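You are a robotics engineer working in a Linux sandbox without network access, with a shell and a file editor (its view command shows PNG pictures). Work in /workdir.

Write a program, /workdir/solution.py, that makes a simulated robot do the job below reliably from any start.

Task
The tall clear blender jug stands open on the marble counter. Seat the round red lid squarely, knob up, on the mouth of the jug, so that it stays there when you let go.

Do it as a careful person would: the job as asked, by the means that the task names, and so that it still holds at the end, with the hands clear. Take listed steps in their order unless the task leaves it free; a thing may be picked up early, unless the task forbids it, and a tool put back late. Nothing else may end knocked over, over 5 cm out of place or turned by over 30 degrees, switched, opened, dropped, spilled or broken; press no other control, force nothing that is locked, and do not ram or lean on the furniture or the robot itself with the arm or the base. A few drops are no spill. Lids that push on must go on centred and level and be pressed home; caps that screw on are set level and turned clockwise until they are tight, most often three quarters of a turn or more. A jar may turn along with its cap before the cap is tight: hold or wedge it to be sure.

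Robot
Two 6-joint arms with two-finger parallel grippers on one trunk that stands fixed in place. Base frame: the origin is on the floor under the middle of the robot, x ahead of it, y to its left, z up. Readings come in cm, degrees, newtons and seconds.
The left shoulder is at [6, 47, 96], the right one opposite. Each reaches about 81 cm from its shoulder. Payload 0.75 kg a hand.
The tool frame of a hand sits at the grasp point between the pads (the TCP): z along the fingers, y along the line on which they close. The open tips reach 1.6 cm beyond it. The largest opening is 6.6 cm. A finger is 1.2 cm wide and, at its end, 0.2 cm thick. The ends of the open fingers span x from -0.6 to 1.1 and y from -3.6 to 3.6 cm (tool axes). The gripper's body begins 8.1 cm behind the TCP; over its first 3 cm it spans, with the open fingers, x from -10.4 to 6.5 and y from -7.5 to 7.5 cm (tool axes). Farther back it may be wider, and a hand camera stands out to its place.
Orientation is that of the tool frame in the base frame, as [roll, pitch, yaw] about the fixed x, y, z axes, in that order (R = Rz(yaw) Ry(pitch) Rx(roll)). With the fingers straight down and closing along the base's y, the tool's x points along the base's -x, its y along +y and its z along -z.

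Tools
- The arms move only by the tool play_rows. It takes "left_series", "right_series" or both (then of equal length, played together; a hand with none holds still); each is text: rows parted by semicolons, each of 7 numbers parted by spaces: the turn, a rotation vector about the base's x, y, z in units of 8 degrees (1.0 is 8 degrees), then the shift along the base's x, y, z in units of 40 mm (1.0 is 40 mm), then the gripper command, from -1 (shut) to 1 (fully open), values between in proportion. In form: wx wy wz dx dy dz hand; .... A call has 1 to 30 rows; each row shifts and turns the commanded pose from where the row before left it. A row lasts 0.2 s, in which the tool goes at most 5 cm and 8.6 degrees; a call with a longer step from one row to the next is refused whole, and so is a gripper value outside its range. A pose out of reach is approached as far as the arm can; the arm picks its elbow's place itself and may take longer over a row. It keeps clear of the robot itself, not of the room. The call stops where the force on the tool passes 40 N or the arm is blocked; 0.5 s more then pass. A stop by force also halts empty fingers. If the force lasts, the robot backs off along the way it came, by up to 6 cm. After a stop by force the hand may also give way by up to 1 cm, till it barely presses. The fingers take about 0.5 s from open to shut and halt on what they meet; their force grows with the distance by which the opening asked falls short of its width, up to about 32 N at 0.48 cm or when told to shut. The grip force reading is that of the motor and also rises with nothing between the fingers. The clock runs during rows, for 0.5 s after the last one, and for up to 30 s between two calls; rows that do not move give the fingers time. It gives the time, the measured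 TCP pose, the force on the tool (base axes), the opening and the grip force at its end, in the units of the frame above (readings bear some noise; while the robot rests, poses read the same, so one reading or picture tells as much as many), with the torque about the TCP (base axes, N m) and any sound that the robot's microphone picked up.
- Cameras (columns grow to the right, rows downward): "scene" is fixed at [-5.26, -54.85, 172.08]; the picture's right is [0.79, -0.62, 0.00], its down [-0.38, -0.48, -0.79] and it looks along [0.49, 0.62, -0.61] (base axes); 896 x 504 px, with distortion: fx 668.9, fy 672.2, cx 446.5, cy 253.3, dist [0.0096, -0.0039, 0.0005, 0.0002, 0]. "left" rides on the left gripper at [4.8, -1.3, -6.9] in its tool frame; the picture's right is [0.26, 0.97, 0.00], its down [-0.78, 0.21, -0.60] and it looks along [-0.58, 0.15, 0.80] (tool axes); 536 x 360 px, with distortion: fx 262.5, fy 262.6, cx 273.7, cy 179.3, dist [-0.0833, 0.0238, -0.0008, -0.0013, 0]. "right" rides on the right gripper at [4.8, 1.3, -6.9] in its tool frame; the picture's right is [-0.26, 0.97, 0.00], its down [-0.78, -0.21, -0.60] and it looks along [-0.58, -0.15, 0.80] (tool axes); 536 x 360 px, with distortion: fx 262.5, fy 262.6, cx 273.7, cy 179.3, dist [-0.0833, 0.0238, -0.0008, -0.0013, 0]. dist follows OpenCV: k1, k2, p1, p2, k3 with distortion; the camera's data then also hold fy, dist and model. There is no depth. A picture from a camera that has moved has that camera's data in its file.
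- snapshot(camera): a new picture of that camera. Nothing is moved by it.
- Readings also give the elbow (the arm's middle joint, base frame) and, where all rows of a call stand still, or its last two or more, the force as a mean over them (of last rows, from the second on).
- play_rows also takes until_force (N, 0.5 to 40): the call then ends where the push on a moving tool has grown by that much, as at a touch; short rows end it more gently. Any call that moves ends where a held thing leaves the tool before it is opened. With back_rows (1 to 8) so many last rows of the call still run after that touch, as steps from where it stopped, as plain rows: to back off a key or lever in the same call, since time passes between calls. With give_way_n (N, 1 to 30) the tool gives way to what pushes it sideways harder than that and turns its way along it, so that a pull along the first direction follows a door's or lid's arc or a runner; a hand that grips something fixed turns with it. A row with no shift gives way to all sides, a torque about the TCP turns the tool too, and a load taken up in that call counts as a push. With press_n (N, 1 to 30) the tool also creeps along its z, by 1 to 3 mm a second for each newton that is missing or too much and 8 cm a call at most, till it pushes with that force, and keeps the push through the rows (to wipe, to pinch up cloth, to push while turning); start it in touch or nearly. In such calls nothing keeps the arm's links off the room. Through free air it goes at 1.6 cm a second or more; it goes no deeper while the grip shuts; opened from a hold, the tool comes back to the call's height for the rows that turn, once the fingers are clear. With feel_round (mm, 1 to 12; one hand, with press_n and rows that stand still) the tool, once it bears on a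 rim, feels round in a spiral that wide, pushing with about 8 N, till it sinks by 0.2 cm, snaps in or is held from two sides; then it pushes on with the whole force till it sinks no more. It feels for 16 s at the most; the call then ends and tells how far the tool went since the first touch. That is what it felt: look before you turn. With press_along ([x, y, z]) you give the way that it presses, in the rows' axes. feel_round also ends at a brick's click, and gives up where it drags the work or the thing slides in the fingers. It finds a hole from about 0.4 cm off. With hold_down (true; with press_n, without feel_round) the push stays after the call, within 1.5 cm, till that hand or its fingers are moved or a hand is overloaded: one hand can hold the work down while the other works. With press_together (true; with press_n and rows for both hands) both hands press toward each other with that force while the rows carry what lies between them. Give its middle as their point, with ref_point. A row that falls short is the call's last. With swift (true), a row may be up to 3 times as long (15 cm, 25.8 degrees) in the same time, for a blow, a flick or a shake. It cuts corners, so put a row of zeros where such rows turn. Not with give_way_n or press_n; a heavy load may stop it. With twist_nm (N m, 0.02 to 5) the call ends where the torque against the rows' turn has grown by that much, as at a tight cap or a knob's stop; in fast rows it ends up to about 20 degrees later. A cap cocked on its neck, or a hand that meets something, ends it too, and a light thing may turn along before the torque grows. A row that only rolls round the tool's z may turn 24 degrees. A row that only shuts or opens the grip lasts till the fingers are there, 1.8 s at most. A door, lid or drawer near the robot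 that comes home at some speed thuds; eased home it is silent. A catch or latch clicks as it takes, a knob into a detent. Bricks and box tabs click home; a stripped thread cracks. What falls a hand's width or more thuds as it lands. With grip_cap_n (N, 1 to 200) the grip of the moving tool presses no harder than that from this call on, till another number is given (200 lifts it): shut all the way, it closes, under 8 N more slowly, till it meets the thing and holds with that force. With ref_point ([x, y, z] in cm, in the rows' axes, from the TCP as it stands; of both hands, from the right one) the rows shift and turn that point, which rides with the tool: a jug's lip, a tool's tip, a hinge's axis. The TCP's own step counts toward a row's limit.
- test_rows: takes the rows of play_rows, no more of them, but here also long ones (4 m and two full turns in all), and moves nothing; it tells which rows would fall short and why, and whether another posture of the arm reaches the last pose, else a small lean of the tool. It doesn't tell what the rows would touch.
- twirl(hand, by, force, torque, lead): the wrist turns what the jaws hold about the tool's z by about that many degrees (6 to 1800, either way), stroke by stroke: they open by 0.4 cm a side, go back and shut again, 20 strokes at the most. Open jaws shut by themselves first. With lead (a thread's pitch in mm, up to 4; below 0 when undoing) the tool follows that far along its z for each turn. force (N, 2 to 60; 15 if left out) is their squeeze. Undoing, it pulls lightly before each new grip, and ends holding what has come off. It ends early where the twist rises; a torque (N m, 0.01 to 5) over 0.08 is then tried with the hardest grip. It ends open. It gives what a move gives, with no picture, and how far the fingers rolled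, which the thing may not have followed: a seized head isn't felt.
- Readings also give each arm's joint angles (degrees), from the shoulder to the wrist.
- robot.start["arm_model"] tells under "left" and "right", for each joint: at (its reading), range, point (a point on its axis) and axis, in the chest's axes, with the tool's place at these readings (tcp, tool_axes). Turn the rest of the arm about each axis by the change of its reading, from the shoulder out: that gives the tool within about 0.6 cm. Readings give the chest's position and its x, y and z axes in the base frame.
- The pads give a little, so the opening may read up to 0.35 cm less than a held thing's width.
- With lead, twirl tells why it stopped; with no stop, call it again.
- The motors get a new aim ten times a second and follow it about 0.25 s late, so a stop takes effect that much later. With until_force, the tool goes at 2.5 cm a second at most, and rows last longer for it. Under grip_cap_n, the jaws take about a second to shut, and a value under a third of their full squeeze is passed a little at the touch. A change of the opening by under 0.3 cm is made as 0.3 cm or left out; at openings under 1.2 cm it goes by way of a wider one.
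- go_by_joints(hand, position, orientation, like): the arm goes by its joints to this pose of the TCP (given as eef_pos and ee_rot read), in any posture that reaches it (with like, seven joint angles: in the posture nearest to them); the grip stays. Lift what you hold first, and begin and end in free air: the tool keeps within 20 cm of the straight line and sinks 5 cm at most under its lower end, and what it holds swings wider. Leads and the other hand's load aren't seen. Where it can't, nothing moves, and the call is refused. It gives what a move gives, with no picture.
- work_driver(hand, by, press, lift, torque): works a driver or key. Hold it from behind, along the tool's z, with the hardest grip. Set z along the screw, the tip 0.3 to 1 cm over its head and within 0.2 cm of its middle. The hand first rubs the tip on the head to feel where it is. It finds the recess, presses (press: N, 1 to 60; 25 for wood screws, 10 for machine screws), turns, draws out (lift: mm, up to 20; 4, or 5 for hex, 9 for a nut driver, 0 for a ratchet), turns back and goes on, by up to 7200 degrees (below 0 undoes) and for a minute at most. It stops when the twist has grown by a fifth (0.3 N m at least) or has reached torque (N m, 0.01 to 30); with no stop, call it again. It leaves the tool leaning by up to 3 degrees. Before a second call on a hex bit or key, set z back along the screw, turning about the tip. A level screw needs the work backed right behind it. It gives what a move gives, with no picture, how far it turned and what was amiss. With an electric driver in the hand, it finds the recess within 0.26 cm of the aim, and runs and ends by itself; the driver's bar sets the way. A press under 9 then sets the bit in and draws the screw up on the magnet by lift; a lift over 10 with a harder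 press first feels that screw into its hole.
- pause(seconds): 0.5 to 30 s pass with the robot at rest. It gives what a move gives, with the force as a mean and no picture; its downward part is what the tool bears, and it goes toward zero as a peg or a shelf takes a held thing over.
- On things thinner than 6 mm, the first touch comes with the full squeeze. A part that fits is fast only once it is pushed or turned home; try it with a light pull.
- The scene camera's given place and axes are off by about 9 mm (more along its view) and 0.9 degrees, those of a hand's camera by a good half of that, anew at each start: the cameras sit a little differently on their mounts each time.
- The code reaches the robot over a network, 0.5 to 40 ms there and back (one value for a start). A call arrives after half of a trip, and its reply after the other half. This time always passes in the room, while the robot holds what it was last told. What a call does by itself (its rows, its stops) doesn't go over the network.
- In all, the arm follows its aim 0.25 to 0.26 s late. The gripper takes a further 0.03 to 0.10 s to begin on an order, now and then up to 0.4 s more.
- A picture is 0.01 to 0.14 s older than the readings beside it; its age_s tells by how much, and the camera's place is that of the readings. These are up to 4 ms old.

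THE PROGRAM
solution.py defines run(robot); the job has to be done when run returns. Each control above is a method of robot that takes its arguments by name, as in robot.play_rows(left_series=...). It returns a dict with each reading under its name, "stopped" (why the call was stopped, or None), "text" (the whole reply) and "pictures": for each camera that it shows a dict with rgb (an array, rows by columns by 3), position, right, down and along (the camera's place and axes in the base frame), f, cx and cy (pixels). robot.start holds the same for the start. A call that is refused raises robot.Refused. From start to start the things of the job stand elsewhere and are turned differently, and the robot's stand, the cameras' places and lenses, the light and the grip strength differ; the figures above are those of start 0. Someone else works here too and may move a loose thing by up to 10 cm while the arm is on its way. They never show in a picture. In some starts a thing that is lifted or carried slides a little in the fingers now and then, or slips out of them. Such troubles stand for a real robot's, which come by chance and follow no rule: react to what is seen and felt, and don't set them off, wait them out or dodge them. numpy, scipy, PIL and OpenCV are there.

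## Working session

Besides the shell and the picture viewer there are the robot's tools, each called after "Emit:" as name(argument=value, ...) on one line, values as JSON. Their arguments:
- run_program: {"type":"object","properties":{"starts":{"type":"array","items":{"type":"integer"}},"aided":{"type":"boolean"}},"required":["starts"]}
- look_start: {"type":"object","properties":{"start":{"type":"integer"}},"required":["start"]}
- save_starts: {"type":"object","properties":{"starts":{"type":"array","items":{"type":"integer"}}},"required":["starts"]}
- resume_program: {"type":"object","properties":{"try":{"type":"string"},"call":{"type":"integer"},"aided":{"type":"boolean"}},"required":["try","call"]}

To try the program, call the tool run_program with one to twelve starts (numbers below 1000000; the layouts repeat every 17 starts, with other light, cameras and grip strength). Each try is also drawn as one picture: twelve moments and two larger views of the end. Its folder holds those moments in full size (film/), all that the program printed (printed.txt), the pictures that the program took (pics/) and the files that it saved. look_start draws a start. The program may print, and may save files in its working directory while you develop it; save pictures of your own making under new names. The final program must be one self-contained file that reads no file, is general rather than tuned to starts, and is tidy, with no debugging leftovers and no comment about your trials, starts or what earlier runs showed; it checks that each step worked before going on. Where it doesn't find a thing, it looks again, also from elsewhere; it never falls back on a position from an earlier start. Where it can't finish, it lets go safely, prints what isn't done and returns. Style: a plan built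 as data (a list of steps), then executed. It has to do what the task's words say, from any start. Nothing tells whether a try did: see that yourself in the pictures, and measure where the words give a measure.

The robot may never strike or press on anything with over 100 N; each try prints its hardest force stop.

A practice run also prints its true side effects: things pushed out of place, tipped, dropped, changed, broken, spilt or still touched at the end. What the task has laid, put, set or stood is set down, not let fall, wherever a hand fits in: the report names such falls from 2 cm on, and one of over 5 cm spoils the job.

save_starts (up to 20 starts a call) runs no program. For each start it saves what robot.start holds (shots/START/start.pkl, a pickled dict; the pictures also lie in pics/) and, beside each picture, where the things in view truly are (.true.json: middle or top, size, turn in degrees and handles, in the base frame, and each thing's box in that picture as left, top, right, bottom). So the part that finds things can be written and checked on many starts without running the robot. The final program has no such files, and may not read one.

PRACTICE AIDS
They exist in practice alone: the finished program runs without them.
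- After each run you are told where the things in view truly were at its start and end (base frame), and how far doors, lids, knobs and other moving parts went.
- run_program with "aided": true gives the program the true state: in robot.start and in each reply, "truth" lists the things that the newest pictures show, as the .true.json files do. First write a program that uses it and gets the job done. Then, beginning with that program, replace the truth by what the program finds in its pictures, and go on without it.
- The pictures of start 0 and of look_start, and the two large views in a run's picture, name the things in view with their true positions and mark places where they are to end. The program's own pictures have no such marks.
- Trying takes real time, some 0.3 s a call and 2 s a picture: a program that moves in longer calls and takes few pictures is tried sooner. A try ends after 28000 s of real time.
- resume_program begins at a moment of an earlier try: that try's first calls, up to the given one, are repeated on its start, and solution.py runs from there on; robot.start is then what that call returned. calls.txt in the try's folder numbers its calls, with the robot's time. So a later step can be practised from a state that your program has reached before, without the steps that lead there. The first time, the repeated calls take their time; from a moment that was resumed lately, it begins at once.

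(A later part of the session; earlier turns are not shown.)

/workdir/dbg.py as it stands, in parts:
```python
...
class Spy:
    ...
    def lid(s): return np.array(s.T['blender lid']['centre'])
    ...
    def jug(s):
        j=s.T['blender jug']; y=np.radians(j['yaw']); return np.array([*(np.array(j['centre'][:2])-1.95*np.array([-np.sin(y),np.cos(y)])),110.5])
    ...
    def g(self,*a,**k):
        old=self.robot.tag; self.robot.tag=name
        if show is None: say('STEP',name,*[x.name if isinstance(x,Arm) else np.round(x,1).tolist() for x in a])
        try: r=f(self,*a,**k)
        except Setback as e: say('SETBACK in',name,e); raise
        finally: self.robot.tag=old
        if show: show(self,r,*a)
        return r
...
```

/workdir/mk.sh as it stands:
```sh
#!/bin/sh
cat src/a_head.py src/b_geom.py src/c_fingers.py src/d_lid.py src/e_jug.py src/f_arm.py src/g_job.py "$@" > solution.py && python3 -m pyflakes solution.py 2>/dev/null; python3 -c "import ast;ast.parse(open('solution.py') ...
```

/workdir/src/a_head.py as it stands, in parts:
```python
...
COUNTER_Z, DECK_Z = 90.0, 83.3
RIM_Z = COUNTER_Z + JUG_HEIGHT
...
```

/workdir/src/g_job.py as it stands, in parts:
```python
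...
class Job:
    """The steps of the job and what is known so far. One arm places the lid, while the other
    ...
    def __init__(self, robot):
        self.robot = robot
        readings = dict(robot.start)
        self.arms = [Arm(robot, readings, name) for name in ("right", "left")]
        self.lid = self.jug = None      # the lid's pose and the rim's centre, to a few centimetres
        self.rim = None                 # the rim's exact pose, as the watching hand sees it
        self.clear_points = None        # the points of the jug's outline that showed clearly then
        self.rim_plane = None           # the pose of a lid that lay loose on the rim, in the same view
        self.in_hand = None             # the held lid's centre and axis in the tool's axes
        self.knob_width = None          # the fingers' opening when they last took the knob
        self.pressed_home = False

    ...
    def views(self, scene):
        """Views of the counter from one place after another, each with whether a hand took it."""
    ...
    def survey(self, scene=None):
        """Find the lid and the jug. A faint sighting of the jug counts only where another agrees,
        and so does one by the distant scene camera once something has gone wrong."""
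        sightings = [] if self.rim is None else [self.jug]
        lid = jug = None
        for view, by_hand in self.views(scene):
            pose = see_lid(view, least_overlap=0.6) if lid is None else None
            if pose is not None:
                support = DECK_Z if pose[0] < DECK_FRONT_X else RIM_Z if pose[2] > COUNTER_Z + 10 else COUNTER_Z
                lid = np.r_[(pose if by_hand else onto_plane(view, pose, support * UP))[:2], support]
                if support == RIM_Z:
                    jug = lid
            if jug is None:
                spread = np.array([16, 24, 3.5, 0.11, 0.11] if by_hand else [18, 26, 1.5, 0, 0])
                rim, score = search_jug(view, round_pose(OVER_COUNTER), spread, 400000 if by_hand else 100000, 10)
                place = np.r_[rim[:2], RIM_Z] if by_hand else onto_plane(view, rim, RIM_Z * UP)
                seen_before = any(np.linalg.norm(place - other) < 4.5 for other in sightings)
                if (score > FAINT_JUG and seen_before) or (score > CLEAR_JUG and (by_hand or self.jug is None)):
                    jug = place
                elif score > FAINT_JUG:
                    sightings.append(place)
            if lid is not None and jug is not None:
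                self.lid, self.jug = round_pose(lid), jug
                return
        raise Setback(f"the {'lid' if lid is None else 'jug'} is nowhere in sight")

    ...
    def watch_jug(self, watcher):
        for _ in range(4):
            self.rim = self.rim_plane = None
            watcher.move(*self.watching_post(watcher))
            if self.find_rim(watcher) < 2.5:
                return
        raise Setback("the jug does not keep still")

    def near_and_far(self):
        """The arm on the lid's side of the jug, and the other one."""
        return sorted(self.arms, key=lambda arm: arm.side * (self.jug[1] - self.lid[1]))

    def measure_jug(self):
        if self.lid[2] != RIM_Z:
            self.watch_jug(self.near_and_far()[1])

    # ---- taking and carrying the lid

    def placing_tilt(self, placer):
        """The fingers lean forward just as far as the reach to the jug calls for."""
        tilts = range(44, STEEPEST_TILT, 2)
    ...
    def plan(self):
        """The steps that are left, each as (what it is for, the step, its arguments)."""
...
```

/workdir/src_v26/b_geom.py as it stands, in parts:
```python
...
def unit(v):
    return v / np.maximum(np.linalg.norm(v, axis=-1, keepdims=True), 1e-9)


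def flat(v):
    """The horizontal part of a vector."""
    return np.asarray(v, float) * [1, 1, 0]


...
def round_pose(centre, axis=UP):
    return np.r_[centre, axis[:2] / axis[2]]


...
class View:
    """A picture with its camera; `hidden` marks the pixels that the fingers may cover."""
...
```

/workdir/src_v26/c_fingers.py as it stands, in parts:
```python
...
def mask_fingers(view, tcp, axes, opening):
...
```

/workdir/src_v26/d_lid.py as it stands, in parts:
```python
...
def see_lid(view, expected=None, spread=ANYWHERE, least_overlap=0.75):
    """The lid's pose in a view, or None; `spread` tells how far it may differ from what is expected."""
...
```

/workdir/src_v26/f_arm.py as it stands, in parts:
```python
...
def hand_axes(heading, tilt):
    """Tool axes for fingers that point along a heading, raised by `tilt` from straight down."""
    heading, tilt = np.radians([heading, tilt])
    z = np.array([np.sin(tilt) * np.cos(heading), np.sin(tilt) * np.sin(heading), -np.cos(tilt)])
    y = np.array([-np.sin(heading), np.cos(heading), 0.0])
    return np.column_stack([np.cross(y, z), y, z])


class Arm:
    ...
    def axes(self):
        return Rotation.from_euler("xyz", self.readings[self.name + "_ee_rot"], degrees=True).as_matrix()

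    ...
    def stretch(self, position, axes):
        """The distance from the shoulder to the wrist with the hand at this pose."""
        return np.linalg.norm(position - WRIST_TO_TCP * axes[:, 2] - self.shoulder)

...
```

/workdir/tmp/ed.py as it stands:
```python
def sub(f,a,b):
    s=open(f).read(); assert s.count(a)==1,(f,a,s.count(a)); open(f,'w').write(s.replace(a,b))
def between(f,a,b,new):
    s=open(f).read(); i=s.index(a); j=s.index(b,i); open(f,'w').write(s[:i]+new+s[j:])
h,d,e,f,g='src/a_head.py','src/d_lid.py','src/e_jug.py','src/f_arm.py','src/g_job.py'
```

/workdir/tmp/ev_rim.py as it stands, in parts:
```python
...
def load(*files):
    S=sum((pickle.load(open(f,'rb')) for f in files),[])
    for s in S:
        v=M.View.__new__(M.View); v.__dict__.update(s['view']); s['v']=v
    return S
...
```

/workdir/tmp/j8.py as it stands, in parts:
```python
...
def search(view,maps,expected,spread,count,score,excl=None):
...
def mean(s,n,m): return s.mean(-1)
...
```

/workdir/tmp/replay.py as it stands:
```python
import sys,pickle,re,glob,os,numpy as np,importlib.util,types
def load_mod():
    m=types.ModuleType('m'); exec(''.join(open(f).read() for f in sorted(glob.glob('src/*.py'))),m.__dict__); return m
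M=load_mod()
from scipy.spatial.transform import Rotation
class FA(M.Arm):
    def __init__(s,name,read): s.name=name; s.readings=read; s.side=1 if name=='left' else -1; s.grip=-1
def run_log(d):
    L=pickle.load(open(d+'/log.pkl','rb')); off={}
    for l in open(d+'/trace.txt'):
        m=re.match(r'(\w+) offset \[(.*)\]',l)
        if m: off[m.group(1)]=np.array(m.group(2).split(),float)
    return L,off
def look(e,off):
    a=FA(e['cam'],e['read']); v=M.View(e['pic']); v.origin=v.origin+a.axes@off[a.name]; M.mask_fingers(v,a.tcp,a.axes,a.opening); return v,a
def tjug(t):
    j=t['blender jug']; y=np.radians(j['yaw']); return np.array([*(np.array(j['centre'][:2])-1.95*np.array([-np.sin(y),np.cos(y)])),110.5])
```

```bash
cd /workdir && cat > tmp/t_clear.py <<'EOF'
import sys; sys.path.insert(0,'tmp')
from replay import *
import json, itertools
class R: pass
rng=np.random.default_rng(1)
box=np.array([[x,y,z] for x in np.linspace(-10.4,6.5,5) for y in np.linspace(-7.5,7.5,7) for z in (-8.1,-11.1)])
def elbow(sh,w):
    d=np.linalg.norm(w-sh); a,b=30.6,30.0; d=min(d,a+b-0.01)
    u=M.unit(w-sh); n=M.unit(M.UP-u*u[2]); l=(a*a-b*b+d*d)/(2*d)
    return sh+l*u+np.sqrt(a*a-l*l)*n
def clear(arm,tcp,axes,roll,jug,yaw):
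    pts=tcp+box@axes.T; w=tcp-20*axes[:,2]; e=elbow(arm.shoulder,w)
    link=np.vstack([np.linspace(tcp-11*axes[:,2],w,4),np.linspace(w,e,10)])
    def cyl(p,c,r,top): return np.hypot(np.maximum(np.linalg.norm(p[:,:2]-c[:2],axis=1)-r,-9),np.maximum(p[:,2]-top,0))*np.where((np.linalg.norm(p[:,:2]-c[:2],axis=1)<r)&(p[:,2]<top),-1,1)
    def both(c,r,top): return min(cyl(pts,c,r,top).min(),cyl(link,c,r,top).min()-3.5)
    hd=jug+9.5*np.array([-np.sin(yaw),np.cos(yaw),0])
    return both(roll,4.5,116),min(both(jug,6.3,110.5),both(hd,1.2,108))
out=[]
for s in range(17):
    r=R(); r.start=pickle.load(open(f'shots/{s}/start.pkl','rb'))
    T=json.load(open(glob.glob(f'shots/{s}/pics/*scene*.true.json')[0])); T=T if isinstance(T,list) else T.get('things',T)
    D={t['name']:t for t in T}; job=M.Job(r); job.jug=tjug(D); yaw=np.radians(D['blender jug']['yaw'])
    roll=np.array(D['kitchen roll']['centre']) if 'kitchen roll' in D else None
    if roll is None: print(s,'no roll'); continue
    l0=np.array(D['blender lid']['centre'][:2]); n=0
    while n<25:
        a=rng.uniform(0,2*np.pi); p=l0+(n>0)*rng.uniform(4,10)*np.array([np.cos(a),np.sin(a)])
        hd=job.jug[:2]+9*np.array([-np.sin(yaw),np.cos(yaw)])
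        if n and (np.linalg.norm(p-job.jug[:2])<12.5 or np.linalg.norm(p-hd)<8 or p[0]<roll[0]-3 or p[0]>roll[0]+5.5 or np.linalg.norm(p-roll[:2])<13): continue
        n+=1; job.lid=M.round_pose([*p,90.0]); place=job.lid[:3]
        for _,f,*a in job.plan()[:-7]:
            if f.__name__=='put_down': place=a[1]
            if f.__name__=='take':
                arm,h,t=a; ax=M.hand_axes(h,t); fw=M.unit(M.flat(ax[:,2]))
                c=np.array([clear(arm,place+dz*M.UP-b*fw,ax,roll,job.jug,yaw) for b,dz in((16,12),(13,11),(5,7),(0.5,4),(0.5,9))]).min(0)
                out.append((s,*place[:2].round(1),arm.name[0],h,t,round(np.linalg.norm(place[:2]-job.jug[:2]),1),*c.round(1),round(arm.stretch(place+4*M.UP,ax),1)))
for k,name in((7,'roll'),(8,'jug')):
    print(name); [print('  ',*o) for o in sorted(out,key=lambda o:o[k])[:14]]
print('stretch'); [print('  ',*o) for o in sorted(out,key=lambda o:-o[9])[:6]]
print(len(out))
EOF
python3 tmp/t_clear.py
```

```text
roll
   4 50.1 -9.9 r 44 58 13.2 0.4 3.0 41.6
   4 50.0 -9.7 r 44 58 13.0 0.5 2.8 41.7
   5 49.8 -19.4 r 0 40 28.5 0.6 14.7 43.6
   0 53.1 -19.2 r 0 40 31.6 0.8 13.1 46.1
   4 48.4 -19.2 r 0 58 22.1 0.9 8.3 38.6
   4 46.6 -18.9 r 0 58 21.8 1.1 8.1 37.7
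   4 48.4 -18.8 r 0 58 21.7 1.2 7.9 38.9
   8 49.5 -13.9 r 0 40 24.7 1.2 10.9 47.0
   8 52.1 -13.8 r 0 40 24.7 1.2 10.8 48.8
   9 50.0 -13.8 r 0 40 30.5 1.2 13.7 47.4
   14 45.4 -13.9 r 0 40 27.1 1.2 9.1 44.5
   4 46.5 -18.7 r 0 58 21.6 1.3 7.9 37.8
   5 45.5 -18.7 r 0 40 28.0 1.3 14.1 41.1
   3 51.2 -23.8 r 0 62 26.8 1.4 13.2 36.7
jug
   8 52.9 -1.5 r 44 40 12.5 4.3 -0.7 54.2
   13 45.5 -9.4 r 8 62 16.5 15.3 -0.7 42.1
   2 49.1 -4.5 l -8 62 18.1 16.0 -0.5 55.8
   13 45.4 -9.7 r 8 62 16.8 15.0 -0.5 41.8
   14 49.0 -4.1 r 4 40 17.2 10.6 -0.4 53.4
   13 45.4 -10.4 r 0 62 17.5 14.8 -0.3 43.2
   14 50.1 -6.3 l -16 62 19.5 9.8 -0.1 56.0
   6 40.1 -14.1 r 0 52 17.8 10.9 0.0 39.0
   6 40.5 -14.3 r 0 52 17.9 10.7 -0.0 39.0
   12 47.1 -8.5 r 4 62 18.6 16.2 -0.0 44.6
   14 49.5 -5.8 l -16 62 19.0 10.2 -0.0 55.3
   8 52.0 -2.1 r 44 40 13.0 4.5 0.1 53.2
   2 50.5 -4.9 r 0 40 18.7 14.5 0.2 54.3
   6 40.5 -14.6 r 0 52 18.2 10.4 0.2 38.8
stretch
   0 45.6 -7.5 l -12 62 19.7 15.3 4.2 56.0
   0 45.6 -7.5 l -12 62 19.7 15.3 4.2 56.0
   0 45.6 -7.5 l -12 62 19.7 15.3 4.2 56.0
   0 45.6 -7.5 l -12 62 19.7 15.3 4.2 56.0
   0 45.6 -7.5 l -12 62 19.7 15.3 4.2 56.0
   0 45.6 -7.5 l -12 62 19.7 15.3 4.2 56.0
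513
```

```bash
cd /workdir && cat tmp/replay.py && cat > tmp/t_rel.py <<'EOF'
import sys; sys.path.insert(0,'tmp')
from replay import *
import re
rows=[]
for d in sorted(glob.glob('runs/02[456]_*')):
    L=open(d+'/trace.txt').read().split('\n'); log=pickle.load(open(d+'/log.pkl','rb'))
    off={l.split()[0]:np.array([float(x) for x in re.search(r'\[(.*?)\]',l).group(1).split()]) for l in L if ' offset ' in l}
    sv=None
    for i,l in enumerate(L):
        if l.startswith('SURVEY'): sv=[np.array([float(x) for x in g.split()]) for g in re.findall(r'\[(.*?)\]',l)]
        m=re.match(r'  snap (\d+) #\d+ find_rim (\w+) lid \[(.*?)\] \S+ jug \[(.*?)\]',l)
        if m and sv is not None:
            e=log[int(m.group(1))]; tl=np.array([float(x) for x in m.group(3).split()]); tj=np.array([float(x) for x in m.group(4).split()])
            if tl[2]>93 or sv[0][2]!=90: sv=None; continue
            r=[x for x in L[i:i+4] if x.startswith('RIM')]
            if not r: continue
            rim=np.array([float(x) for x in re.search(r'\[(.*?)\]',r[0]).group(1).split()])
            n=e['cam']; v=M.View(e['pic']); ax=M.Rotation.from_euler('xyz',e['read'][n+'_ee_rot'],degrees=True).as_matrix()
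            v.origin=v.origin+ax@off[n]; M.mask_fingers(v,np.array(e['read'][n+'_eef_pos']),ax,e['read'][n+'_opening'])
            p=M.see_lid(v,M.round_pose(sv[0]))
            t=tl[:2]-tj
            A=sv[0][:2]-rim[:2]-t; B=sv[0][:2]-sv[1][:2]-t; C=np.full(2,np.nan) if p is None else p[:2]-rim[:2]-t
            print(d[5:],'A',A.round(1),'B',B.round(1),'C',C.round(1),'abs jug',(rim[:2]-tj).round(1)); rows.append([*A,*B,*C]); sv=None
rows=np.array(rows); print(np.sqrt(np.nanmean(rows**2,0)).round(2), np.isnan(rows[:,-1]).mean())
EOF
python3 tmp/t_rel.py
```

```text
import sys,pickle,re,glob,os,numpy as np,importlib.util,types
def load_mod():
    m=types.ModuleType('m'); exec(''.join(open(f).read() for f in sorted(glob.glob('src/*.py'))),m.__dict__); return m
M=load_mod()
from scipy.spatial.transform import Rotation
class FA(M.Arm):
    def __init__(s,name,read): s.name=name; s.readings=read; s.side=1 if name=='left' else -1; s.grip=-1
def run_log(d):
    L=pickle.load(open(d+'/log.pkl','rb')); off={}
    for l in open(d+'/trace.txt'):
        m=re.match(r'(\w+) offset \[(.*)\]',l)
        if m: off[m.group(1)]=np.array(m.group(2).split(),float)
    return L,off
def look(e,off):
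    a=FA(e['cam'],e['read']); v=M.View(e['pic']); v.origin=v.origin+a.axes@off[a.name]; M.mask_fingers(v,a.tcp,a.axes,a.opening); return v,a
def tjug(t):
    j=t['blender jug']; y=np.radians(j['yaw']); return np.array([*(np.array(j['centre'][:2])-1.95*np.array([-np.sin(y),np.cos(y)])),110.5])
024_start0 A [-0.9 -0.2] B [0.3 0.9] C [-0.1 -0.8] abs jug [ 0.  -1.1]
024_start0 A [-0.3 -0.7] B [0.4 0.8] C [ 0.9 -1.3] abs jug [-0.5 -0.7]
024_start14 A [-3.2  1. ] B [-0.1  0.3] C [ 2.9 -0.8] abs jug [ 1.6 -0.3]
024_start14 A [-3.3  0.7] B [-0.3  0. ] C [1.6 0.2] abs jug [ 1.5 -0.3]
024_start2 A [ 0.6 -0.5] B [-0.   0.4] C [ 0.2 -0.4] abs jug [0.2 1.3]
024_start2 A [ 0.9 -0.7] B [0.3 0.1] C [ 0.1 -0.3] abs jug [0.2 1.3]
024_start5 A [0.1 1.3] B [-0.  -0.1] C [ 0.2 -0.1] abs jug [0.7 1. ]
024_start8 A [-1.7 -3.1] B [-0.4 -0.1] C [ 3.1 -0.9] abs jug [1.2 2.1]
024_start9 A [-0.4  2.5] B [-0.2  3.1] C [ 2.3 -2.9] abs jug [-0.2 -0.9]
025_start1 A [-3.2  3.2] B [-0.4  0.1] C [ 0.2 -0.2] abs jug [ 0.2 -0.8]
025_start1 A [-3.2  3.3] B [-0.4  0.2] C [-1.2  1.2] abs jug [ 0.1 -0.8]
025_start1 A [-3.3  3.1] B [-0.5  0. ] C [nan nan] abs jug [ 0.1 -0.8]
025_start1 A [-3.3  3.1] B [-0.5  0. ] C [nan nan] abs jug [ 0.1 -0.8]
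025_start10 A [0.6 2.2] B [ 0.  -0.2] C [ 0.1 -0.3] abs jug [-0.6 -2.2]
025_start12 A [-0.1 -0.7] B [ 0.1 -0.4] C [ 0.4 -1. ] abs jug [-0.3 -0.8]
025_start12 A [-0.  -0.7] B [-0.  -0.2] C [-0.3 -0.8] abs jug [-0.4 -0.7]
025_start13 A [-1.7  2. ] B [-1.1  2.3] C [ 1.7 -0.7] abs jug [1.  0.1]
025_start13 A [-1.9  2.2] B [-0.4  0.8] C [ 1.7 -0.8] abs jug [ 1.2 -0.1]
025_start17 A [-1.6  1.3] B [-0.4  0. ] C [-0.  -1.1] abs jug [-0.7 -0.9]
025_start17 A [-1.8  1. ] B [-0.6 -0.3] C [ 0.1 -1. ] abs jug [-0.8 -0.9]
025_start17 A [-1.6  1.2] B [-0.5  0. ] C [ 1.6 -1.9] abs jug [-0.8 -0.9]
025_start26 A [-0.4  3.1] B [-0.2  0.8] C [ 1.4 -1.8] abs jug [ 0.4 -1. ]
026_start20 A [0.9 1.4] B [0.2 0.7] C [-1.  -1.6] abs jug [-1. -1.]
026_start21 A [-0.3 -2.6] B [ 0.4 -0.3] C [-1.1  1.5] abs jug [1.1 2. ]
026_start21 A [ 0.  -3.3] B [ 0.8 -1.1] C [ 3.  -1.6] abs jug [1.2 1.9]
026_start22 A [ 0.4 -0.7] B [ 0.1 -0.2] C [-0.8  0.4] abs jug [1.1 0.9]
026_start23 A [-1.2  0. ] B [-0.2 -0.2] C [ 3.3 -3.4] abs jug [0.9 0. ]
026_start24 A [-2.  -0.7] B [-0.1  0.1] C [ 0.7 -0.1] abs jug [1.2 0.6]
026_start24 A [-2.2 -0.4] B [-0.2  0.5] C [ 1.1 -0.2] abs jug [1.3 0.7]
026_start28 A [0.  3.1] B [0.2 0.9] C [ 1.7 -1.3] abs jug [ 0.3 -0.1]
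026_start28 A [0.2 2.5] B [0.4 0.4] C [nan nan] abs jug [ 0.3 -0.1]
026_start32 A [0.5 2.1] B [-0.2 -0.2] C [ 2.6 -7.3] abs jug [0.5 0.5]
026_start33 A [ 0.4 -1.7] B [ 0.4 -0.4] C [ 1.6 -0. ] abs jug [0.6 0. ]
026_start33 A [ 0.4 -1.7] B [ 0.4 -0.3] C [ 2.  -0.5] abs jug [0.6 0.1]
[1.68 1.99 0.39 0.81 1.61 1.8 ] 0.08823529411764706
```

```bash
cd /workdir && python3 - <<'EOF'
import sys; sys.path.insert(0,'tmp')
from ed import *
sub(g,'''        self.rim = None                 # the rim's exact''','''        self.seen_together = False      # whether these two come from one picture
        self.rim = None                 # the rim's exact''')
sub(g,'''        for view, by_hand in self.views(scene):
            pose =''','''        for view, by_hand in self.views(scene):
            self.seen_together = lid is None and jug is None
            pose =''')
sub(g,'''    def measure_jug(self):
        if self.lid[2] != RIM_Z:
            self.watch_jug(self.near_and_far()[1])
''','''    def measure_jug(self):
        """Measure the jug from close by. A lid that was seen beside it shares the error of that sighting."""
        if self.lid[2] != RIM_Z:
            sighted = self.jug
            self.watch_jug(self.near_and_far()[1])
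            if self.seen_together and self.lid[2] == COUNTER_Z and np.linalg.norm(self.jug - sighted) < 5.5:
                self.lid[:3] += self.jug - sighted
''')
EOF
./mk.sh dbg.py
```

```text
(no output)
```

Emit:
run_program(starts=[28,32,21,33,19,25,31,43], aided=true)

```text
start 28: the program ran to its end; ended at 121 s after 107 calls; force stops 0; side effects: none; picture: runs/027_start28/film.png
truly, at the start (base frame, cm): blender lid middle [48.9, -16.4, 92.0], turned -93.0 degrees; blender jug middle [43.1, 6.4, 100.3], turned 97.0 degrees; wine bottle cap middle [45.5, -44.5, 121.1], turned -90.0 degrees; wine bottle middle [45.5, -44.5, 106.3], turned -90.0 degrees; wine cooler middle [45.5, -44.5, 99.5], turned -90.0 degrees; kitchen roll middle [45.0, -32.0, 102.7], turned -90.0 degrees; kitchen roll stand middle [45.0, -32.0, 106.7], turned -90.0 degrees; pale green towel middle [45.3, 46.5, 90.7], its own corners [[36.8, 68.2, 90.7], [36.8, 24.8, 90.7], [53.8, 24.9, 90.7], [53.7, 68.1, 90.7]], 100% lying open; white tray middle [45.3, 47.5, 91.3], turned -90.0 degrees; air fryer timer middle [59.7, -44.5, 114.0], turned to 0.0 degrees (shut 0.0, open 240.0); mini oven door middle [58.3, 46.2, 106.1], turned to 0.0 degrees (shut 0.0, open 80.0); air fryer heat dial middle [59.7, -34.5, 114.0], turned to 0.0 degrees (shut 0.0, open 270.0); sandwich press switch middle [61.0, 35.0, 119.1], turned to -0.0 degrees (shut 0.0, open 20.0); mini oven heat dial middle [57.2, 25.7, 111.0], turned to 0.0 degrees (shut 0.0, open 250.0); mini oven mode dial middle [57.2, 25.7, 104.0], turned to 0.0 degrees (shut 0.0, open 120.0); mini oven timer middle [57.2, 25.7, 97.0], turned to 0.0 degrees (shut 0.0, open 240.0)
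truly, at the end (base frame, cm): blender lid middle [45.1, 6.6, 112.5], turned -50.0 degrees; blender jug middle [43.1, 6.4, 100.3], turned 97.0 degrees; kitchen roll middle [45.0, -32.0, 102.7], turned -90.0 degrees; kitchen roll stand middle [45.0, -32.0, 106.7], turned -90.0 degrees; wine bottle cap middle [45.5, -44.5, 121.1], turned -90.0 degrees; wine bottle middle [45.5, -44.5, 106.3], turned -90.0 degrees; wine cooler middle [45.5, -44.5, 99.5], turned -90.0 degrees; pale green towel middle [45.3, 46.5, 90.7], its own corners [[36.8, 68.2, 90.7], [36.8, 24.8, 90.7], [53.8, 24.9, 90.7], [53.7, 68.1, 90.7]], 100% lying open; white tray middle [45.3, 47.5, 91.3], turned -90.0 degrees
truly, parts that move: air fryer timer turns from 0 (shut) to 240 (open) degrees: 0 at the start, 0 to 0 on the way, 0 at the end; mini oven door turns from 0 (shut) to 80 (open) degrees: 0 at the start, 0 to 0 on the way, 0 at the end; air fryer heat dial turns from 0 (shut) to 270 (open) degrees: 0 at the start, 0 to 0 on the way, 0 at the end; sandwich press switch turns from 0 (shut) to 20 (open) degrees: -0 at the start, -0 to -0 on the way, -0 at the end; mini oven heat dial turns from 0 (shut) to 250 (open) degrees: 0 at the start, 0 to 0 on the way, 0 at the end; mini oven mode dial turns from 0 (shut) to 120 (open) degrees: 0 at the start, 0 to 0 on the way, 0 at the end; mini oven timer turns from 0 (shut) to 240 (open) degrees: 0 at the start, 0 to 0 on the way, 0 at the end; sandwich press lid turns from 0 (shut) to 48 (open) degrees: -0 at the start, -0 to -0 on the way, -0 at the end
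Could not take the lid: the lid has moved.
The lid is pressed home on the jug.

start 32: the program ran to its end; ended at 134 s after 132 calls; force stops 0; side effects: none; picture: runs/027_start32/film.png
truly, at the start (base frame, cm): blender lid middle [47.7, -9.7, 92.0], turned 80.0 degrees; blender jug middle [45.6, 7.1, 100.3], turned 96.0 degrees; wine bottle middle [45.5, -44.5, 106.3], turned -90.0 degrees; wine cooler middle [45.5, -44.5, 99.5], turned -90.0 degrees; kitchen roll middle [45.0, -32.0, 102.7], turned -90.0 degrees; kitchen roll stand middle [45.0, -32.0, 106.7], turned -90.0 degrees; pale green towel middle [45.3, 46.5, 90.7], its own corners [[36.8, 68.2, 90.7], [36.8, 24.8, 90.7], [53.8, 24.9, 90.7], [53.7, 68.1, 90.7]], 100% lying open; white tray middle [45.3, 47.5, 91.3], turned -90.0 degrees; mini oven door middle [58.3, 46.2, 106.1], turned to 0.0 degrees (shut 0.0, open 80.0); air fryer heat dial middle [59.7, -34.5, 114.0], turned to 0.0 degrees (shut 0.0, open 270.0); sandwich press switch middle [61.0, 35.0, 119.1], turned to -0.0 degrees (shut 0.0, open 20.0); mini oven heat dial middle [57.2, 25.7, 111.0], turned to 0.0 degrees (shut 0.0, open 250.0); mini oven mode dial middle [57.2, 25.7, 104.0], turned to 0.0 degrees (shut 0.0, open 120.0); mini oven timer middle [57.2, 25.7, 97.0], turned to 0.0 degrees (shut 0.0, open 240.0); microwave start key middle [57.6, -19.8, 106.5], slid to -0.0 (shut 0.0, open 0.3); sandwich press lid middle [70.0, 42.5, 124.1], turned to -0.0 degrees (shut 0.0, open 48.0)
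truly, at the end (base frame, cm): blender lid middle [47.5, 7.3, 112.5], turned 74.0 degrees; blender jug middle [45.6, 7.1, 100.3], turned 96.0 degrees; kitchen roll middle [45.0, -32.0, 102.7], turned -90.0 degrees; kitchen roll stand middle [45.0, -32.0, 106.7], turned -90.0 degrees; wine bottle middle [45.5, -44.5, 106.3], turned -90.0 degrees; wine cooler middle [45.5, -44.5, 99.5], turned -90.0 degrees
truly, parts that move: mini oven door turns from 0 (shut) to 80 (open) degrees: 0 at the start, 0 to 0 on the way, 0 at the end; air fryer heat dial turns from 0 (shut) to 270 (open) degrees: 0 at the start, 0 to 0 on the way, 0 at the end; sandwich press switch turns from 0 (shut) to 20 (open) degrees: -0 at the start, -0 to -0 on the way, -0 at the end; mini oven heat dial turns from 0 (shut) to 250 (open) degrees: 0 at the start, 0 to 0 on the way, 0 at the end; mini oven mode dial turns from 0 (shut) to 120 (open) degrees: 0 at the start, 0 to 0 on the way, 0 at the end; mini oven timer turns from 0 (shut) to 240 (open) degrees: 0 at the start, 0 to 0 on the way, 0 at the end; microwave start key slides from 0 (shut) to 3 (open) mm: -0 at the start, -0 to -0 on the way, -0 at the end; sandwich press lid turns from 0 (shut) to 48 (open) degrees: -0 at the start, -0 to -0 on the way, -0 at the end
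The lid is pressed home on the jug.

start 21: the program ran to its end; ended at 111 s after 118 calls; force stops 0; side effects: none; picture: runs/027_start21/film.png
truly, at the start (base frame, cm): blender lid middle [44.3, -14.0, 92.0], turned -11.0 degrees; blender jug middle [44.9, 2.9, 100.3], turned 89.0 degrees; wine bottle cap middle [45.5, -44.5, 121.1], turned -90.0 degrees; wine bottle middle [45.5, -44.5, 106.3], turned -90.0 degrees; wine cooler middle [45.5, -44.5, 99.5], turned -90.0 degrees; kitchen roll middle [45.0, -32.0, 102.7], turned -90.0 degrees; kitchen roll stand middle [45.0, -32.0, 106.7], turned -90.0 degrees; pale green towel middle [45.3, 46.5, 90.7], its own corners [[36.8, 68.2, 90.7], [36.8, 24.8, 90.7], [53.8, 24.9, 90.7], [53.7, 68.1, 90.7]], 100% lying open; white tray middle [45.3, 47.5, 91.3], turned -90.0 degrees; air fryer timer middle [59.7, -44.5, 114.0], turned to 0.0 degrees (shut 0.0, open 240.0); mini oven door middle [58.3, 46.2, 106.1], turned to 0.0 degrees (shut 0.0, open 80.0); air fryer heat dial middle [59.7, -34.5, 114.0], turned to 0.0 degrees (shut 0.0, open 270.0); sandwich press switch middle [61.0, 35.0, 119.1], turned to -0.0 degrees (shut 0.0, open 20.0); mini oven heat dial middle [57.2, 25.7, 111.0], turned to 0.0 degrees (shut 0.0, open 250.0); mini oven mode dial middle [57.2, 25.7, 104.0], turned to 0.0 degrees (shut 0.0, open 120.0); mini oven timer middle [57.2, 25.7, 97.0], turned to 0.0 degrees (shut 0.0, open 240.0)
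truly, at the end (base frame, cm): blender lid middle [46.8, 3.0, 112.5], turned 42.0 degrees; blender jug middle [44.9, 3.0, 100.3], turned 89.0 degrees; kitchen roll middle [45.0, -32.0, 102.7], turned -90.0 degrees; kitchen roll stand middle [45.0, -32.0, 106.7], turned -90.0 degrees; wine bottle cap middle [45.5, -44.5, 121.1], turned -90.0 degrees; wine bottle middle [45.5, -44.5, 106.3], turned -90.0 degrees; wine cooler middle [45.5, -44.5, 99.5], turned -90.0 degrees
truly, parts that move: air fryer timer turns from 0 (shut) to 240 (open) degrees: 0 at the start, 0 to 0 on the way, 0 at the end; mini oven door turns from 0 (shut) to 80 (open) degrees: 0 at the start, 0 to 0 on the way, 0 at the end; air fryer heat dial turns from 0 (shut) to 270 (open) degrees: 0 at the start, 0 to 0 on the way, 0 at the end; sandwich press switch turns from 0 (shut) to 20 (open) degrees: -0 at the start, -0 to -0 on the way, -0 at the end; mini oven heat dial turns from 0 (shut) to 250 (open) degrees: 0 at the start, 0 to 0 on the way, 0 at the end; mini oven mode dial turns from 0 (shut) to 120 (open) degrees: 0 at the start, 0 to 0 on the way, 0 at the end; mini oven timer turns from 0 (shut) to 240 (open) degrees: 0 at the start, 0 to 0 on the way, 0 at the end; sandwich press lid turns from 0 (shut) to 48 (open) degrees: -0 at the start, -0 to -0 on the way, -0 at the end
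The lid is pressed home on the jug.

start 33: the program ran to its end; ended at 153 s after 142 calls; force stops 0; side effects: none; picture: runs/027_start33/film.png
truly, at the start (base frame, cm): blender lid middle [44.2, -10.6, 92.0], turned 178.0 degrees; blender jug middle [45.5, 9.2, 100.3], turned -16.0 degrees; wine bottle middle [45.5, -44.5, 106.3], turned -90.0 degrees; wine cooler middle [45.5, -44.5, 99.5], turned -90.0 degrees; kitchen roll middle [45.0, -32.0, 102.7], turned -90.0 degrees; kitchen roll stand middle [45.0, -32.0, 106.7], turned -90.0 degrees; pale green towel middle [45.3, 46.5, 90.7], its own corners [[36.8, 68.2, 90.7], [36.8, 24.8, 90.7], [53.8, 24.9, 90.7], [53.7, 68.1, 90.7]], 100% lying open; white tray middle [45.3, 47.5, 91.3], turned -90.0 degrees; mini oven door middle [58.3, 46.2, 106.1], turned to 0.0 degrees (shut 0.0, open 80.0); air fryer heat dial middle [59.7, -34.5, 114.0], turned to 0.0 degrees (shut 0.0, open 270.0); sandwich press switch middle [61.0, 35.0, 119.1], turned to -0.0 degrees (shut 0.0, open 20.0); mini oven heat dial middle [57.2, 25.7, 111.0], turned to 0.0 degrees (shut 0.0, open 250.0); mini oven mode dial middle [57.2, 25.7, 104.0], turned to 0.0 degrees (shut 0.0, open 120.0); mini oven timer middle [57.2, 25.7, 97.0], turned to 0.0 degrees (shut 0.0, open 240.0); microwave start key middle [57.6, -19.8, 106.5], slid to -0.0 (shut 0.0, open 0.3); microwave stop key middle [57.6, -19.8, 102.5], slid to -0.0 (shut 0.0, open 0.3)
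truly, at the end (base frame, cm): blender lid middle [45.1, 7.2, 112.5], turned -130.0 degrees; blender jug middle [45.6, 9.1, 100.3], turned -17.0 degrees; kitchen roll middle [45.0, -32.0, 102.7], turned -90.0 degrees; kitchen roll stand middle [45.0, -32.0, 106.7], turned -90.0 degrees; wine cooler middle [45.5, -44.5, 99.5], turned -90.0 degrees
truly, parts that move: mini oven door turns from 0 (shut) to 80 (open) degrees: 0 at the start, 0 to 0 on the way, 0 at the end; air fryer heat dial turns from 0 (shut) to 270 (open) degrees: 0 at the start, 0 to 0 on the way, 0 at the end; sandwich press switch turns from 0 (shut) to 20 (open) degrees: -0 at the start, -0 to -0 on the way, -0 at the end; mini oven heat dial turns from 0 (shut) to 250 (open) degrees: 0 at the start, 0 to 0 on the way, 0 at the end; mini oven mode dial turns from 0 (shut) to 120 (open) degrees: 0 at the start, 0 to 0 on the way, 0 at the end; mini oven timer turns from 0 (shut) to 240 (open) degrees: 0 at the start, 0 to 0 on the way, 0 at the end; microwave start key slides from 0 (shut) to 3 (open) mm: -0 at the start, -0 to -0 on the way, -0 at the end; microwave stop key slides from 0 (shut) to 3 (open) mm: -0 at the start, -0 to -0 on the way, -0 at the end
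Could not raise the lid: the right arm stopped in row 5 (right hand): the held thing left the tool; the commanded pose is now the measured one.
The lid is pressed home on the jug.

start 19: the program ran to its end; ended at 157 s after 176 calls; force stops 1, the hardest at 40 N; side effects: none; picture: runs/027_start19/film.png
truly, at the start (base frame, cm): blender lid middle [47.0, -8.0, 92.0], turned -102.0 degrees; blender jug middle [47.4, 11.6, 100.3], turned -180.0 degrees; wine bottle middle [45.5, -44.5, 106.3], turned -90.0 degrees; wine cooler middle [45.5, -44.5, 99.5], turned -90.0 degrees; kitchen roll middle [45.0, -32.0, 102.7], turned -90.0 degrees; kitchen roll stand middle [45.0, -32.0, 106.7], turned -90.0 degrees; pale green towel middle [45.3, 46.5, 90.7], its own corners [[36.8, 68.2, 90.7], [36.8, 24.8, 90.7], [53.8, 24.9, 90.7], [53.7, 68.1, 90.7]], 100% lying open; white tray middle [45.3, 47.5, 91.3], turned -90.0 degrees; mini oven door middle [58.3, 46.2, 106.1], turned to 0.0 degrees (shut 0.0, open 80.0); air fryer heat dial middle [59.7, -34.5, 114.0], turned to 0.0 degrees (shut 0.0, open 270.0); sandwich press switch middle [61.0, 35.0, 119.1], turned to -0.0 degrees (shut 0.0, open 20.0); mini oven heat dial middle [57.2, 25.7, 111.0], turned to 0.0 degrees (shut 0.0, open 250.0); mini oven mode dial middle [57.2, 25.7, 104.0], turned to 0.0 degrees (shut 0.0, open 120.0); mini oven timer middle [57.2, 25.7, 97.0], turned to 0.0 degrees (shut 0.0, open 240.0); microwave start key middle [57.6, -19.8, 106.5], slid to -0.0 (shut 0.0, open 0.3); microwave stop key middle [57.6, -19.8, 102.5], slid to -0.0 (shut 0.0, open 0.3)
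truly, at the end (base frame, cm): blender lid middle [47.4, 13.6, 112.5], turned -124.0 degrees; blender jug middle [47.4, 11.7, 100.3], turned -179.0 degrees; kitchen roll middle [45.0, -32.0, 102.7], turned -90.0 degrees; kitchen roll stand middle [45.0, -32.0, 106.7], turned -90.0 degrees; wine bottle middle [45.5, -44.5, 106.3], turned -90.0 degrees; wine cooler middle [45.5, -44.5, 99.5], turned -90.0 degrees
truly, parts that move: mini oven door turns from 0 (shut) to 80 (open) degrees: 0 at the start, 0 to 0 on the way, 0 at the end; air fryer heat dial turns from 0 (shut) to 270 (open) degrees: 0 at the start, 0 to 0 on the way, 0 at the end; sandwich press switch turns from 0 (shut) to 20 (open) degrees: -0 at the start, -0 to -0 on the way, -0 at the end; mini oven heat dial turns from 0 (shut) to 250 (open) degrees: 0 at the start, 0 to 0 on the way, 0 at the end; mini oven mode dial turns from 0 (shut) to 120 (open) degrees: 0 at the start, 0 to 0 on the way, 0 at the end; mini oven timer turns from 0 (shut) to 240 (open) degrees: 0 at the start, 0 to 0 on the way, 0 at the end; microwave start key slides from 0 (shut) to 3 (open) mm: -0 at the start, -0 to -0 on the way, -0 at the end; microwave stop key slides from 0 (shut) to 3 (open) mm: -0 at the start, -0 to -0 on the way, -0 at the end
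The lid is pressed home on the jug.

start 25: the program ran to its end; ended at 234 s after 225 calls; force stops 0; side effects: none; picture: runs/027_start25/film.png
truly, at the start (base frame, cm): blender lid middle [50.8, -8.8, 92.0], turned -173.0 degrees; blender jug middle [50.2, 12.7, 100.3], turned 17.0 degrees; wine bottle cap middle [50.5, -39.5, 121.1], turned -90.0 degrees; wine bottle middle [50.5, -39.5, 106.3], turned -90.0 degrees; wine cooler middle [50.5, -39.5, 99.5], turned -90.0 degrees; kitchen roll middle [50.0, -27.0, 102.7], turned -90.0 degrees; pale green towel middle [50.3, 51.5, 90.7], its own corners [[41.8, 73.2, 90.7], [41.8, 29.8, 90.7], [58.8, 29.9, 90.7], [58.7, 73.1, 90.7]], 100% lying open; white tray middle [50.3, 52.5, 91.3], turned -90.0 degrees; kitchen roll stand middle [50.0, -27.0, 106.7], turned -90.0 degrees; mini oven door middle [63.3, 51.2, 106.1], turned to 0.0 degrees (shut 0.0, open 80.0); air fryer timer middle [64.7, -39.5, 114.0], turned to 0.0 degrees (shut 0.0, open 240.0); mini oven heat dial middle [62.2, 30.7, 111.0], turned to 0.0 degrees (shut 0.0, open 250.0); sandwich press switch middle [66.0, 40.0, 119.1], turned to -0.0 degrees (shut 0.0, open 20.0); mini oven mode dial middle [62.2, 30.7, 104.0], turned to 0.0 degrees (shut 0.0, open 120.0); air fryer heat dial middle [64.7, -29.5, 114.0], turned to 0.0 degrees (shut 0.0, open 270.0); mini oven timer middle [62.2, 30.7, 97.0], turned to 0.0 degrees (shut 0.0, open 240.0)
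truly, at the end (base frame, cm): blender lid middle [50.8, 10.8, 112.5], turned 170.0 degrees; blender jug middle [50.2, 12.7, 100.3], turned 17.0 degrees; kitchen roll middle [50.0, -27.0, 102.7], turned -90.0 degrees; wine bottle cap middle [50.5, -39.5, 121.1], turned -90.0 degrees; wine bottle middle [50.5, -39.5, 106.3], turned -90.0 degrees; kitchen roll stand middle [50.0, -27.0, 106.7], turned -90.0 degrees; wine cooler middle [50.5, -39.5, 99.5], turned -90.0 degrees
truly, parts that move: mini oven door turns from 0 (shut) to 80 (open) degrees: 0 at the start, 0 to 0 on the way, 0 at the end; air fryer timer turns from 0 (shut) to 240 (open) degrees: 0 at the start, 0 to 0 on the way, 0 at the end; mini oven heat dial turns from 0 (shut) to 250 (open) degrees: 0 at the start, 0 to 0 on the way, 0 at the end; sandwich press switch turns from 0 (shut) to 20 (open) degrees: -0 at the start, -0 to -0 on the way, -0 at the end; mini oven mode dial turns from 0 (shut) to 120 (open) degrees: 0 at the start, 0 to 0 on the way, 0 at the end; air fryer heat dial turns from 0 (shut) to 270 (open) degrees: 0 at the start, 0 to 0 on the way, 0 at the end; mini oven timer turns from 0 (shut) to 240 (open) degrees: 0 at the start, 0 to 0 on the way, 0 at the end; microwave door turns from 0 (shut) to 92 (open) degrees: 0 at the start, 0 to 0 on the way, 0 at the end
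Could not take the lid: the lid has moved.
The lid is pressed home on the jug.

start 31: the program ran to its end; ended at 148 s after 138 calls; force stops 0; side effects: none; picture: runs/027_start31/film.png
truly, at the start (base frame, cm): blender lid middle [43.1, -7.5, 92.0], turned -95.0 degrees; blender jug middle [47.8, 11.2, 100.3], turned 167.0 degrees; wine bottle cap middle [45.5, -39.5, 121.1], turned -90.0 degrees; wine bottle middle [45.5, -39.5, 106.3], turned -90.0 degrees; wine cooler middle [45.5, -39.5, 99.5], turned -90.0 degrees; kitchen roll middle [45.0, -27.0, 102.7], turned -90.0 degrees; pale green towel middle [45.3, 51.5, 90.7], its own corners [[36.8, 73.2, 90.7], [36.8, 29.8, 90.7], [53.8, 29.9, 90.7], [53.7, 73.1, 90.7]], 100% lying open; white tray middle [45.3, 52.5, 91.3], turned -90.0 degrees; mini oven door middle [58.3, 51.2, 106.1], turned to 0.0 degrees (shut 0.0, open 80.0); air fryer timer middle [59.7, -39.5, 114.0], turned to 0.0 degrees (shut 0.0, open 240.0); sandwich press switch middle [61.0, 40.0, 119.1], turned to -0.0 degrees (shut 0.0, open 20.0); mini oven heat dial middle [57.2, 30.7, 111.0], turned to 0.0 degrees (shut 0.0, open 250.0); kitchen roll stand middle [45.0, -27.0, 106.7], turned -90.0 degrees; mini oven mode dial middle [57.2, 30.7, 104.0], turned to 0.0 degrees (shut 0.0, open 120.0); air fryer heat dial middle [59.7, -29.5, 114.0], turned to 0.0 degrees (shut 0.0, open 270.0); mini oven timer middle [57.2, 30.7, 97.0], turned to 0.0 degrees (shut 0.0, open 240.0)
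truly, at the end (base frame, cm): blender lid middle [48.2, 13.1, 112.5], turned -99.0 degrees; blender jug middle [47.7, 11.2, 100.3], turned 167.0 degrees; kitchen roll middle [45.0, -27.0, 102.7], turned -90.0 degrees; wine bottle cap middle [45.5, -39.5, 121.1], turned -90.0 degrees; wine bottle middle [45.5, -39.5, 106.3], turned -90.0 degrees; kitchen roll stand middle [45.0, -27.0, 106.7], turned -90.0 degrees; wine cooler middle [45.5, -39.5, 99.5], turned -90.0 degrees
truly, parts that move: mini oven door turns from 0 (shut) to 80 (open) degrees: 0 at the start, 0 to 0 on the way, 0 at the end; air fryer timer turns from 0 (shut) to 240 (open) degrees: 0 at the start, 0 to 0 on the way, 0 at the end; sandwich press switch turns from 0 (shut) to 20 (open) degrees: -0 at the start, -0 to -0 on the way, -0 at the end; mini oven heat dial turns from 0 (shut) to 250 (open) degrees: 0 at the start, 0 to 0 on the way, 0 at the end; mini oven mode dial turns from 0 (shut) to 120 (open) degrees: 0 at the start, 0 to 0 on the way, 0 at the end; air fryer heat dial turns from 0 (shut) to 270 (open) degrees: 0 at the start, 0 to 0 on the way, 0 at the end; mini oven timer turns from 0 (shut) to 240 (open) degrees: 0 at the start, 0 to 0 on the way, 0 at the end; sandwich press lid turns from 0 (shut) to 48 (open) degrees: -0 at the start, -0 to -0 on the way, -0 at the end
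Could not raise the lid: the left arm stopped in row 3 (left hand): the held thing left the tool; the commanded pose is now the measured one.
The lid is pressed home on the jug.

start 43: the program ran to its end; ended at 146 s after 134 calls; force stops 0; side effects: none; picture: runs/027_start43/film.png
truly, at the start (base frame, cm): blender lid middle [45.5, -10.0, 92.0], turned 130.0 degrees; blender jug middle [46.4, 14.9, 100.3], turned 147.0 degrees; wine bottle middle [45.5, -39.5, 106.3], turned -90.0 degrees; wine cooler middle [45.5, -39.5, 99.5], turned -90.0 degrees; kitchen roll middle [45.0, -27.0, 102.7], turned -90.0 degrees; pale green towel middle [45.3, 51.5, 90.7], its own corners [[36.8, 73.2, 90.7], [36.8, 29.8, 90.7], [53.8, 29.9, 90.7], [53.7, 73.1, 90.7]], 100% lying open; white tray middle [45.3, 52.5, 91.3], turned -90.0 degrees; mini oven door middle [58.3, 51.2, 106.1], turned to 0.0 degrees (shut 0.0, open 80.0); air fryer timer middle [59.7, -39.5, 114.0], turned to 0.0 degrees (shut 0.0, open 240.0); sandwich press switch middle [61.0, 40.0, 119.1], turned to -0.0 degrees (shut 0.0, open 20.0); mini oven heat dial middle [57.2, 30.7, 111.0], turned to 0.0 degrees (shut 0.0, open 250.0); kitchen roll stand middle [45.0, -27.0, 106.7], turned -90.0 degrees; mini oven mode dial middle [57.2, 30.7, 104.0], turned to 0.0 degrees (shut 0.0, open 120.0); air fryer heat dial middle [59.7, -29.5, 114.0], turned to 0.0 degrees (shut 0.0, open 270.0); mini oven timer middle [57.2, 30.7, 97.0], turned to 0.0 degrees (shut 0.0, open 240.0); sandwich press lid middle [70.0, 47.5, 124.1], turned to -0.0 degrees (shut 0.0, open 48.0)
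truly, at the end (base frame, cm): blender lid middle [47.5, 16.6, 112.5], turned 115.0 degrees; blender jug middle [46.5, 14.9, 100.3], turned 148.0 degrees; kitchen roll middle [45.0, -27.0, 102.7], turned -90.0 degrees; wine bottle cap middle [45.5, -39.5, 121.1], turned -90.0 degrees; wine bottle middle [45.5, -39.5, 106.3], turned -90.0 degrees; kitchen roll stand middle [45.0, -27.0, 106.7], turned -90.0 degrees; wine cooler middle [45.5, -39.5, 99.5], turned -90.0 degrees
truly, parts that move: mini oven door turns from 0 (shut) to 80 (open) degrees: 0 at the start, 0 to 0 on the way, 0 at the end; air fryer timer turns from 0 (shut) to 240 (open) degrees: 0 at the start, 0 to 0 on the way, 0 at the end; sandwich press switch turns from 0 (shut) to 20 (open) degrees: -0 at the start, -0 to -0 on the way, -0 at the end; mini oven heat dial turns from 0 (shut) to 250 (open) degrees: 0 at the start, 0 to 0 on the way, 0 at the end; mini oven mode dial turns from 0 (shut) to 120 (open) degrees: 0 at the start, 0 to 0 on the way, 0 at the end; air fryer heat dial turns from 0 (shut) to 270 (open) degrees: 0 at the start, 0 to 0 on the way, 0 at the end; mini oven timer turns from 0 (shut) to 240 (open) degrees: 0 at the start, 0 to 0 on the way, 0 at the end; sandwich press lid turns from 0 (shut) to 48 (open) degrees: -0 at the start, -0 to -0 on the way, -0 at the end
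Could not raise the lid: the left arm stopped in row 5 (left hand): the held thing left the tool; the commanded pose is now the measured one.
The lid is pressed home on the jug.
```

```bash
cd /workdir; cp -r src src_v27; python3 tmp/sum3.py 'runs/027_*' | cut -c1-420; for d in runs/027_*; do echo -n "${d#runs/}: "; grep -E "^HOLD|held thing left.*HEARD|^STEP grip_anew|^STEP take|HEARD snap" $d/trace.txt | python3 -c "
import sys,re
o=[];last=None
for l in sys.stdin:
    if l.startswith('HOLD'):
        m=[float(x) for x in re.search(r'miss \[(.*?)\]',l).group(1).split()]; op=float(l.split()[2])
        cur=(op,m[0],-m[2])
        if last is None or max(abs(a-b) for a,b in zip(cur,last))>0.15: o.append('(%.2f f%.1f d%.1f)'%cur); last=cur
        else: o.append('.')
    elif 'take' in l: o.append('|'); last=None
    elif 'anew' in l: o.append('RE'); last=None
    elif 'snap' in l: o.append('SNAP')
    else: o.append('SLIP')
print(''.join(o))
"; done
```

```text
027_start19 | take l -12 62: 0.2 0.2 0.2 0.2 0.2 0.2 over 0.2 seat o o o 40N FAILEDPRESS(true 0.00 0.15; plane yes) 0.1 0.1 o o o SNAP(true -0.07 0.05; J4 96; Fz 18.0)
027_start21 | take r 0 62: -0.0 0.7 SLIP(z 97.06) REGRIP -0.1 -0.1 -0.1 -0.1 -0.1 -0.1 over -0.1 seat o o o o SNAP(true -0.35 0.03; J4 62; Fz 16.4)
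027_start25 | take r 0 40: 0.1 2.0 SLIP(z 97.15) REGRIP 0.1 0.1 0.1 | take l -20 62: SB<take the lid has moved> | take r 0 40: 0.2 0.2 0.2 | take l -20 62: 0.2 0.1 0.5 0.5 0.7 0.8 0.8 REGRIP 0.1 0.1 0.1 0.1 0.1 over 0.1 seat o o o SNAP(true -0.07 -0.04; J4 80; Fz 23.9)
027_start28 | take r 0 62: SB<take the lid has moved> | take r 12 62: 0.0 0.0 0.0 0.0 0.0 0.0 over -0.1 seat o o o SNAP(true -0.14 -0.04; J4 49; Fz 11.5)
027_start31 | take l -16 62: -0.0 -0.0 SLIP(z 100.74) SB<lift the left arm stopped in row 3 (left hand): the held thing left th> | take l -16 62: -0.0 0.0 -0.0 -0.0 -0.0 -0.0 over -0.0 seat o o o o SNAP(true -0.04 -0.10; J4 88; Fz 16.3)
027_start32 | take r 0 40: 0.0 0.3 0.3 | take l -28 62: 0.0 0.1 0.1 0.1 0.1 0.1 over 0.1 seat o o o o SNAP(true -0.14 -0.00; J4 84; Fz 25.6)
027_start33 | take r 0 62: 0.1 0.0 0.0 SLIP(z 106.64) SB<lift the right arm stopped in row 5 (right hand): the held thing left > | take r 0 62: 0.1 0.0 0.0 0.0 0.0 0.1 over 0.1 REGRIP 0.1 0.0 seat o o o o o SNAP(true 0.14 0.07; J4 54; Fz 14.5)
027_start43 | take l -28 62: 0.1 0.1 SLIP(z 98.26) SB<lift the left arm stopped in row 5 (left hand): the held thing left th> | take l -20 62: 0.1 0.1 0.7 REGRIP 0.1 0.0 0.1 0.1 0.1 over 0.1 seat o o o SNAP(true 0.04 0.16; J4 100; Fz 20.9)
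027_start19: |(4.64 f-0.0 d0.2)........SNAP
027_start21: |(4.63 f0.1 d-0.0)(4.73 f-0.0 d0.7)RE(4.63 f0.1 d-0.1)......SNAP
027_start25: |(4.64 f-0.1 d0.1)(4.74 f0.1 d2.0)RE(4.66 f0.1 d0.1)..||(4.62 f-0.1 d0.2)..|(4.64 f-0.1 d0.2)(4.64 f0.2 d0.1)(4.61 f0.5 d0.5).(4.59 f0.5 d0.7)..RE(4.62 f0.3 d0.1).(4.62 f0.5 d0.1)...SNAP
027_start28: ||(4.62 f-0.2 d0.0)......SNAP
027_start31: |(4.60 f-0.1 d-0.0).|(4.63 f0.0 d-0.0)......SNAP
027_start32: |(4.61 f-0.1 d0.0)(4.57 f-0.1 d0.3).|(4.64 f0.2 d0.0)..(4.61 f0.3 d0.1).(4.61 f0.5 d0.1).SNAP
027_start33: |(4.65 f-0.0 d0.1)..|(4.62 f-0.2 d0.1)(4.62 f-0.1 d0.0)...(4.58 f-0.3 d0.1).RE(4.65 f-0.1 d0.1)(4.62 f-0.3 d0.0)SNAP
027_start43: |(4.64 f0.0 d0.1).|(4.62 f-0.2 d0.1).(4.58 f-0.1 d0.7)RE(4.62 f-0.1 d0.1)...(4.64 f-0.3 d0.1).SNAP
```

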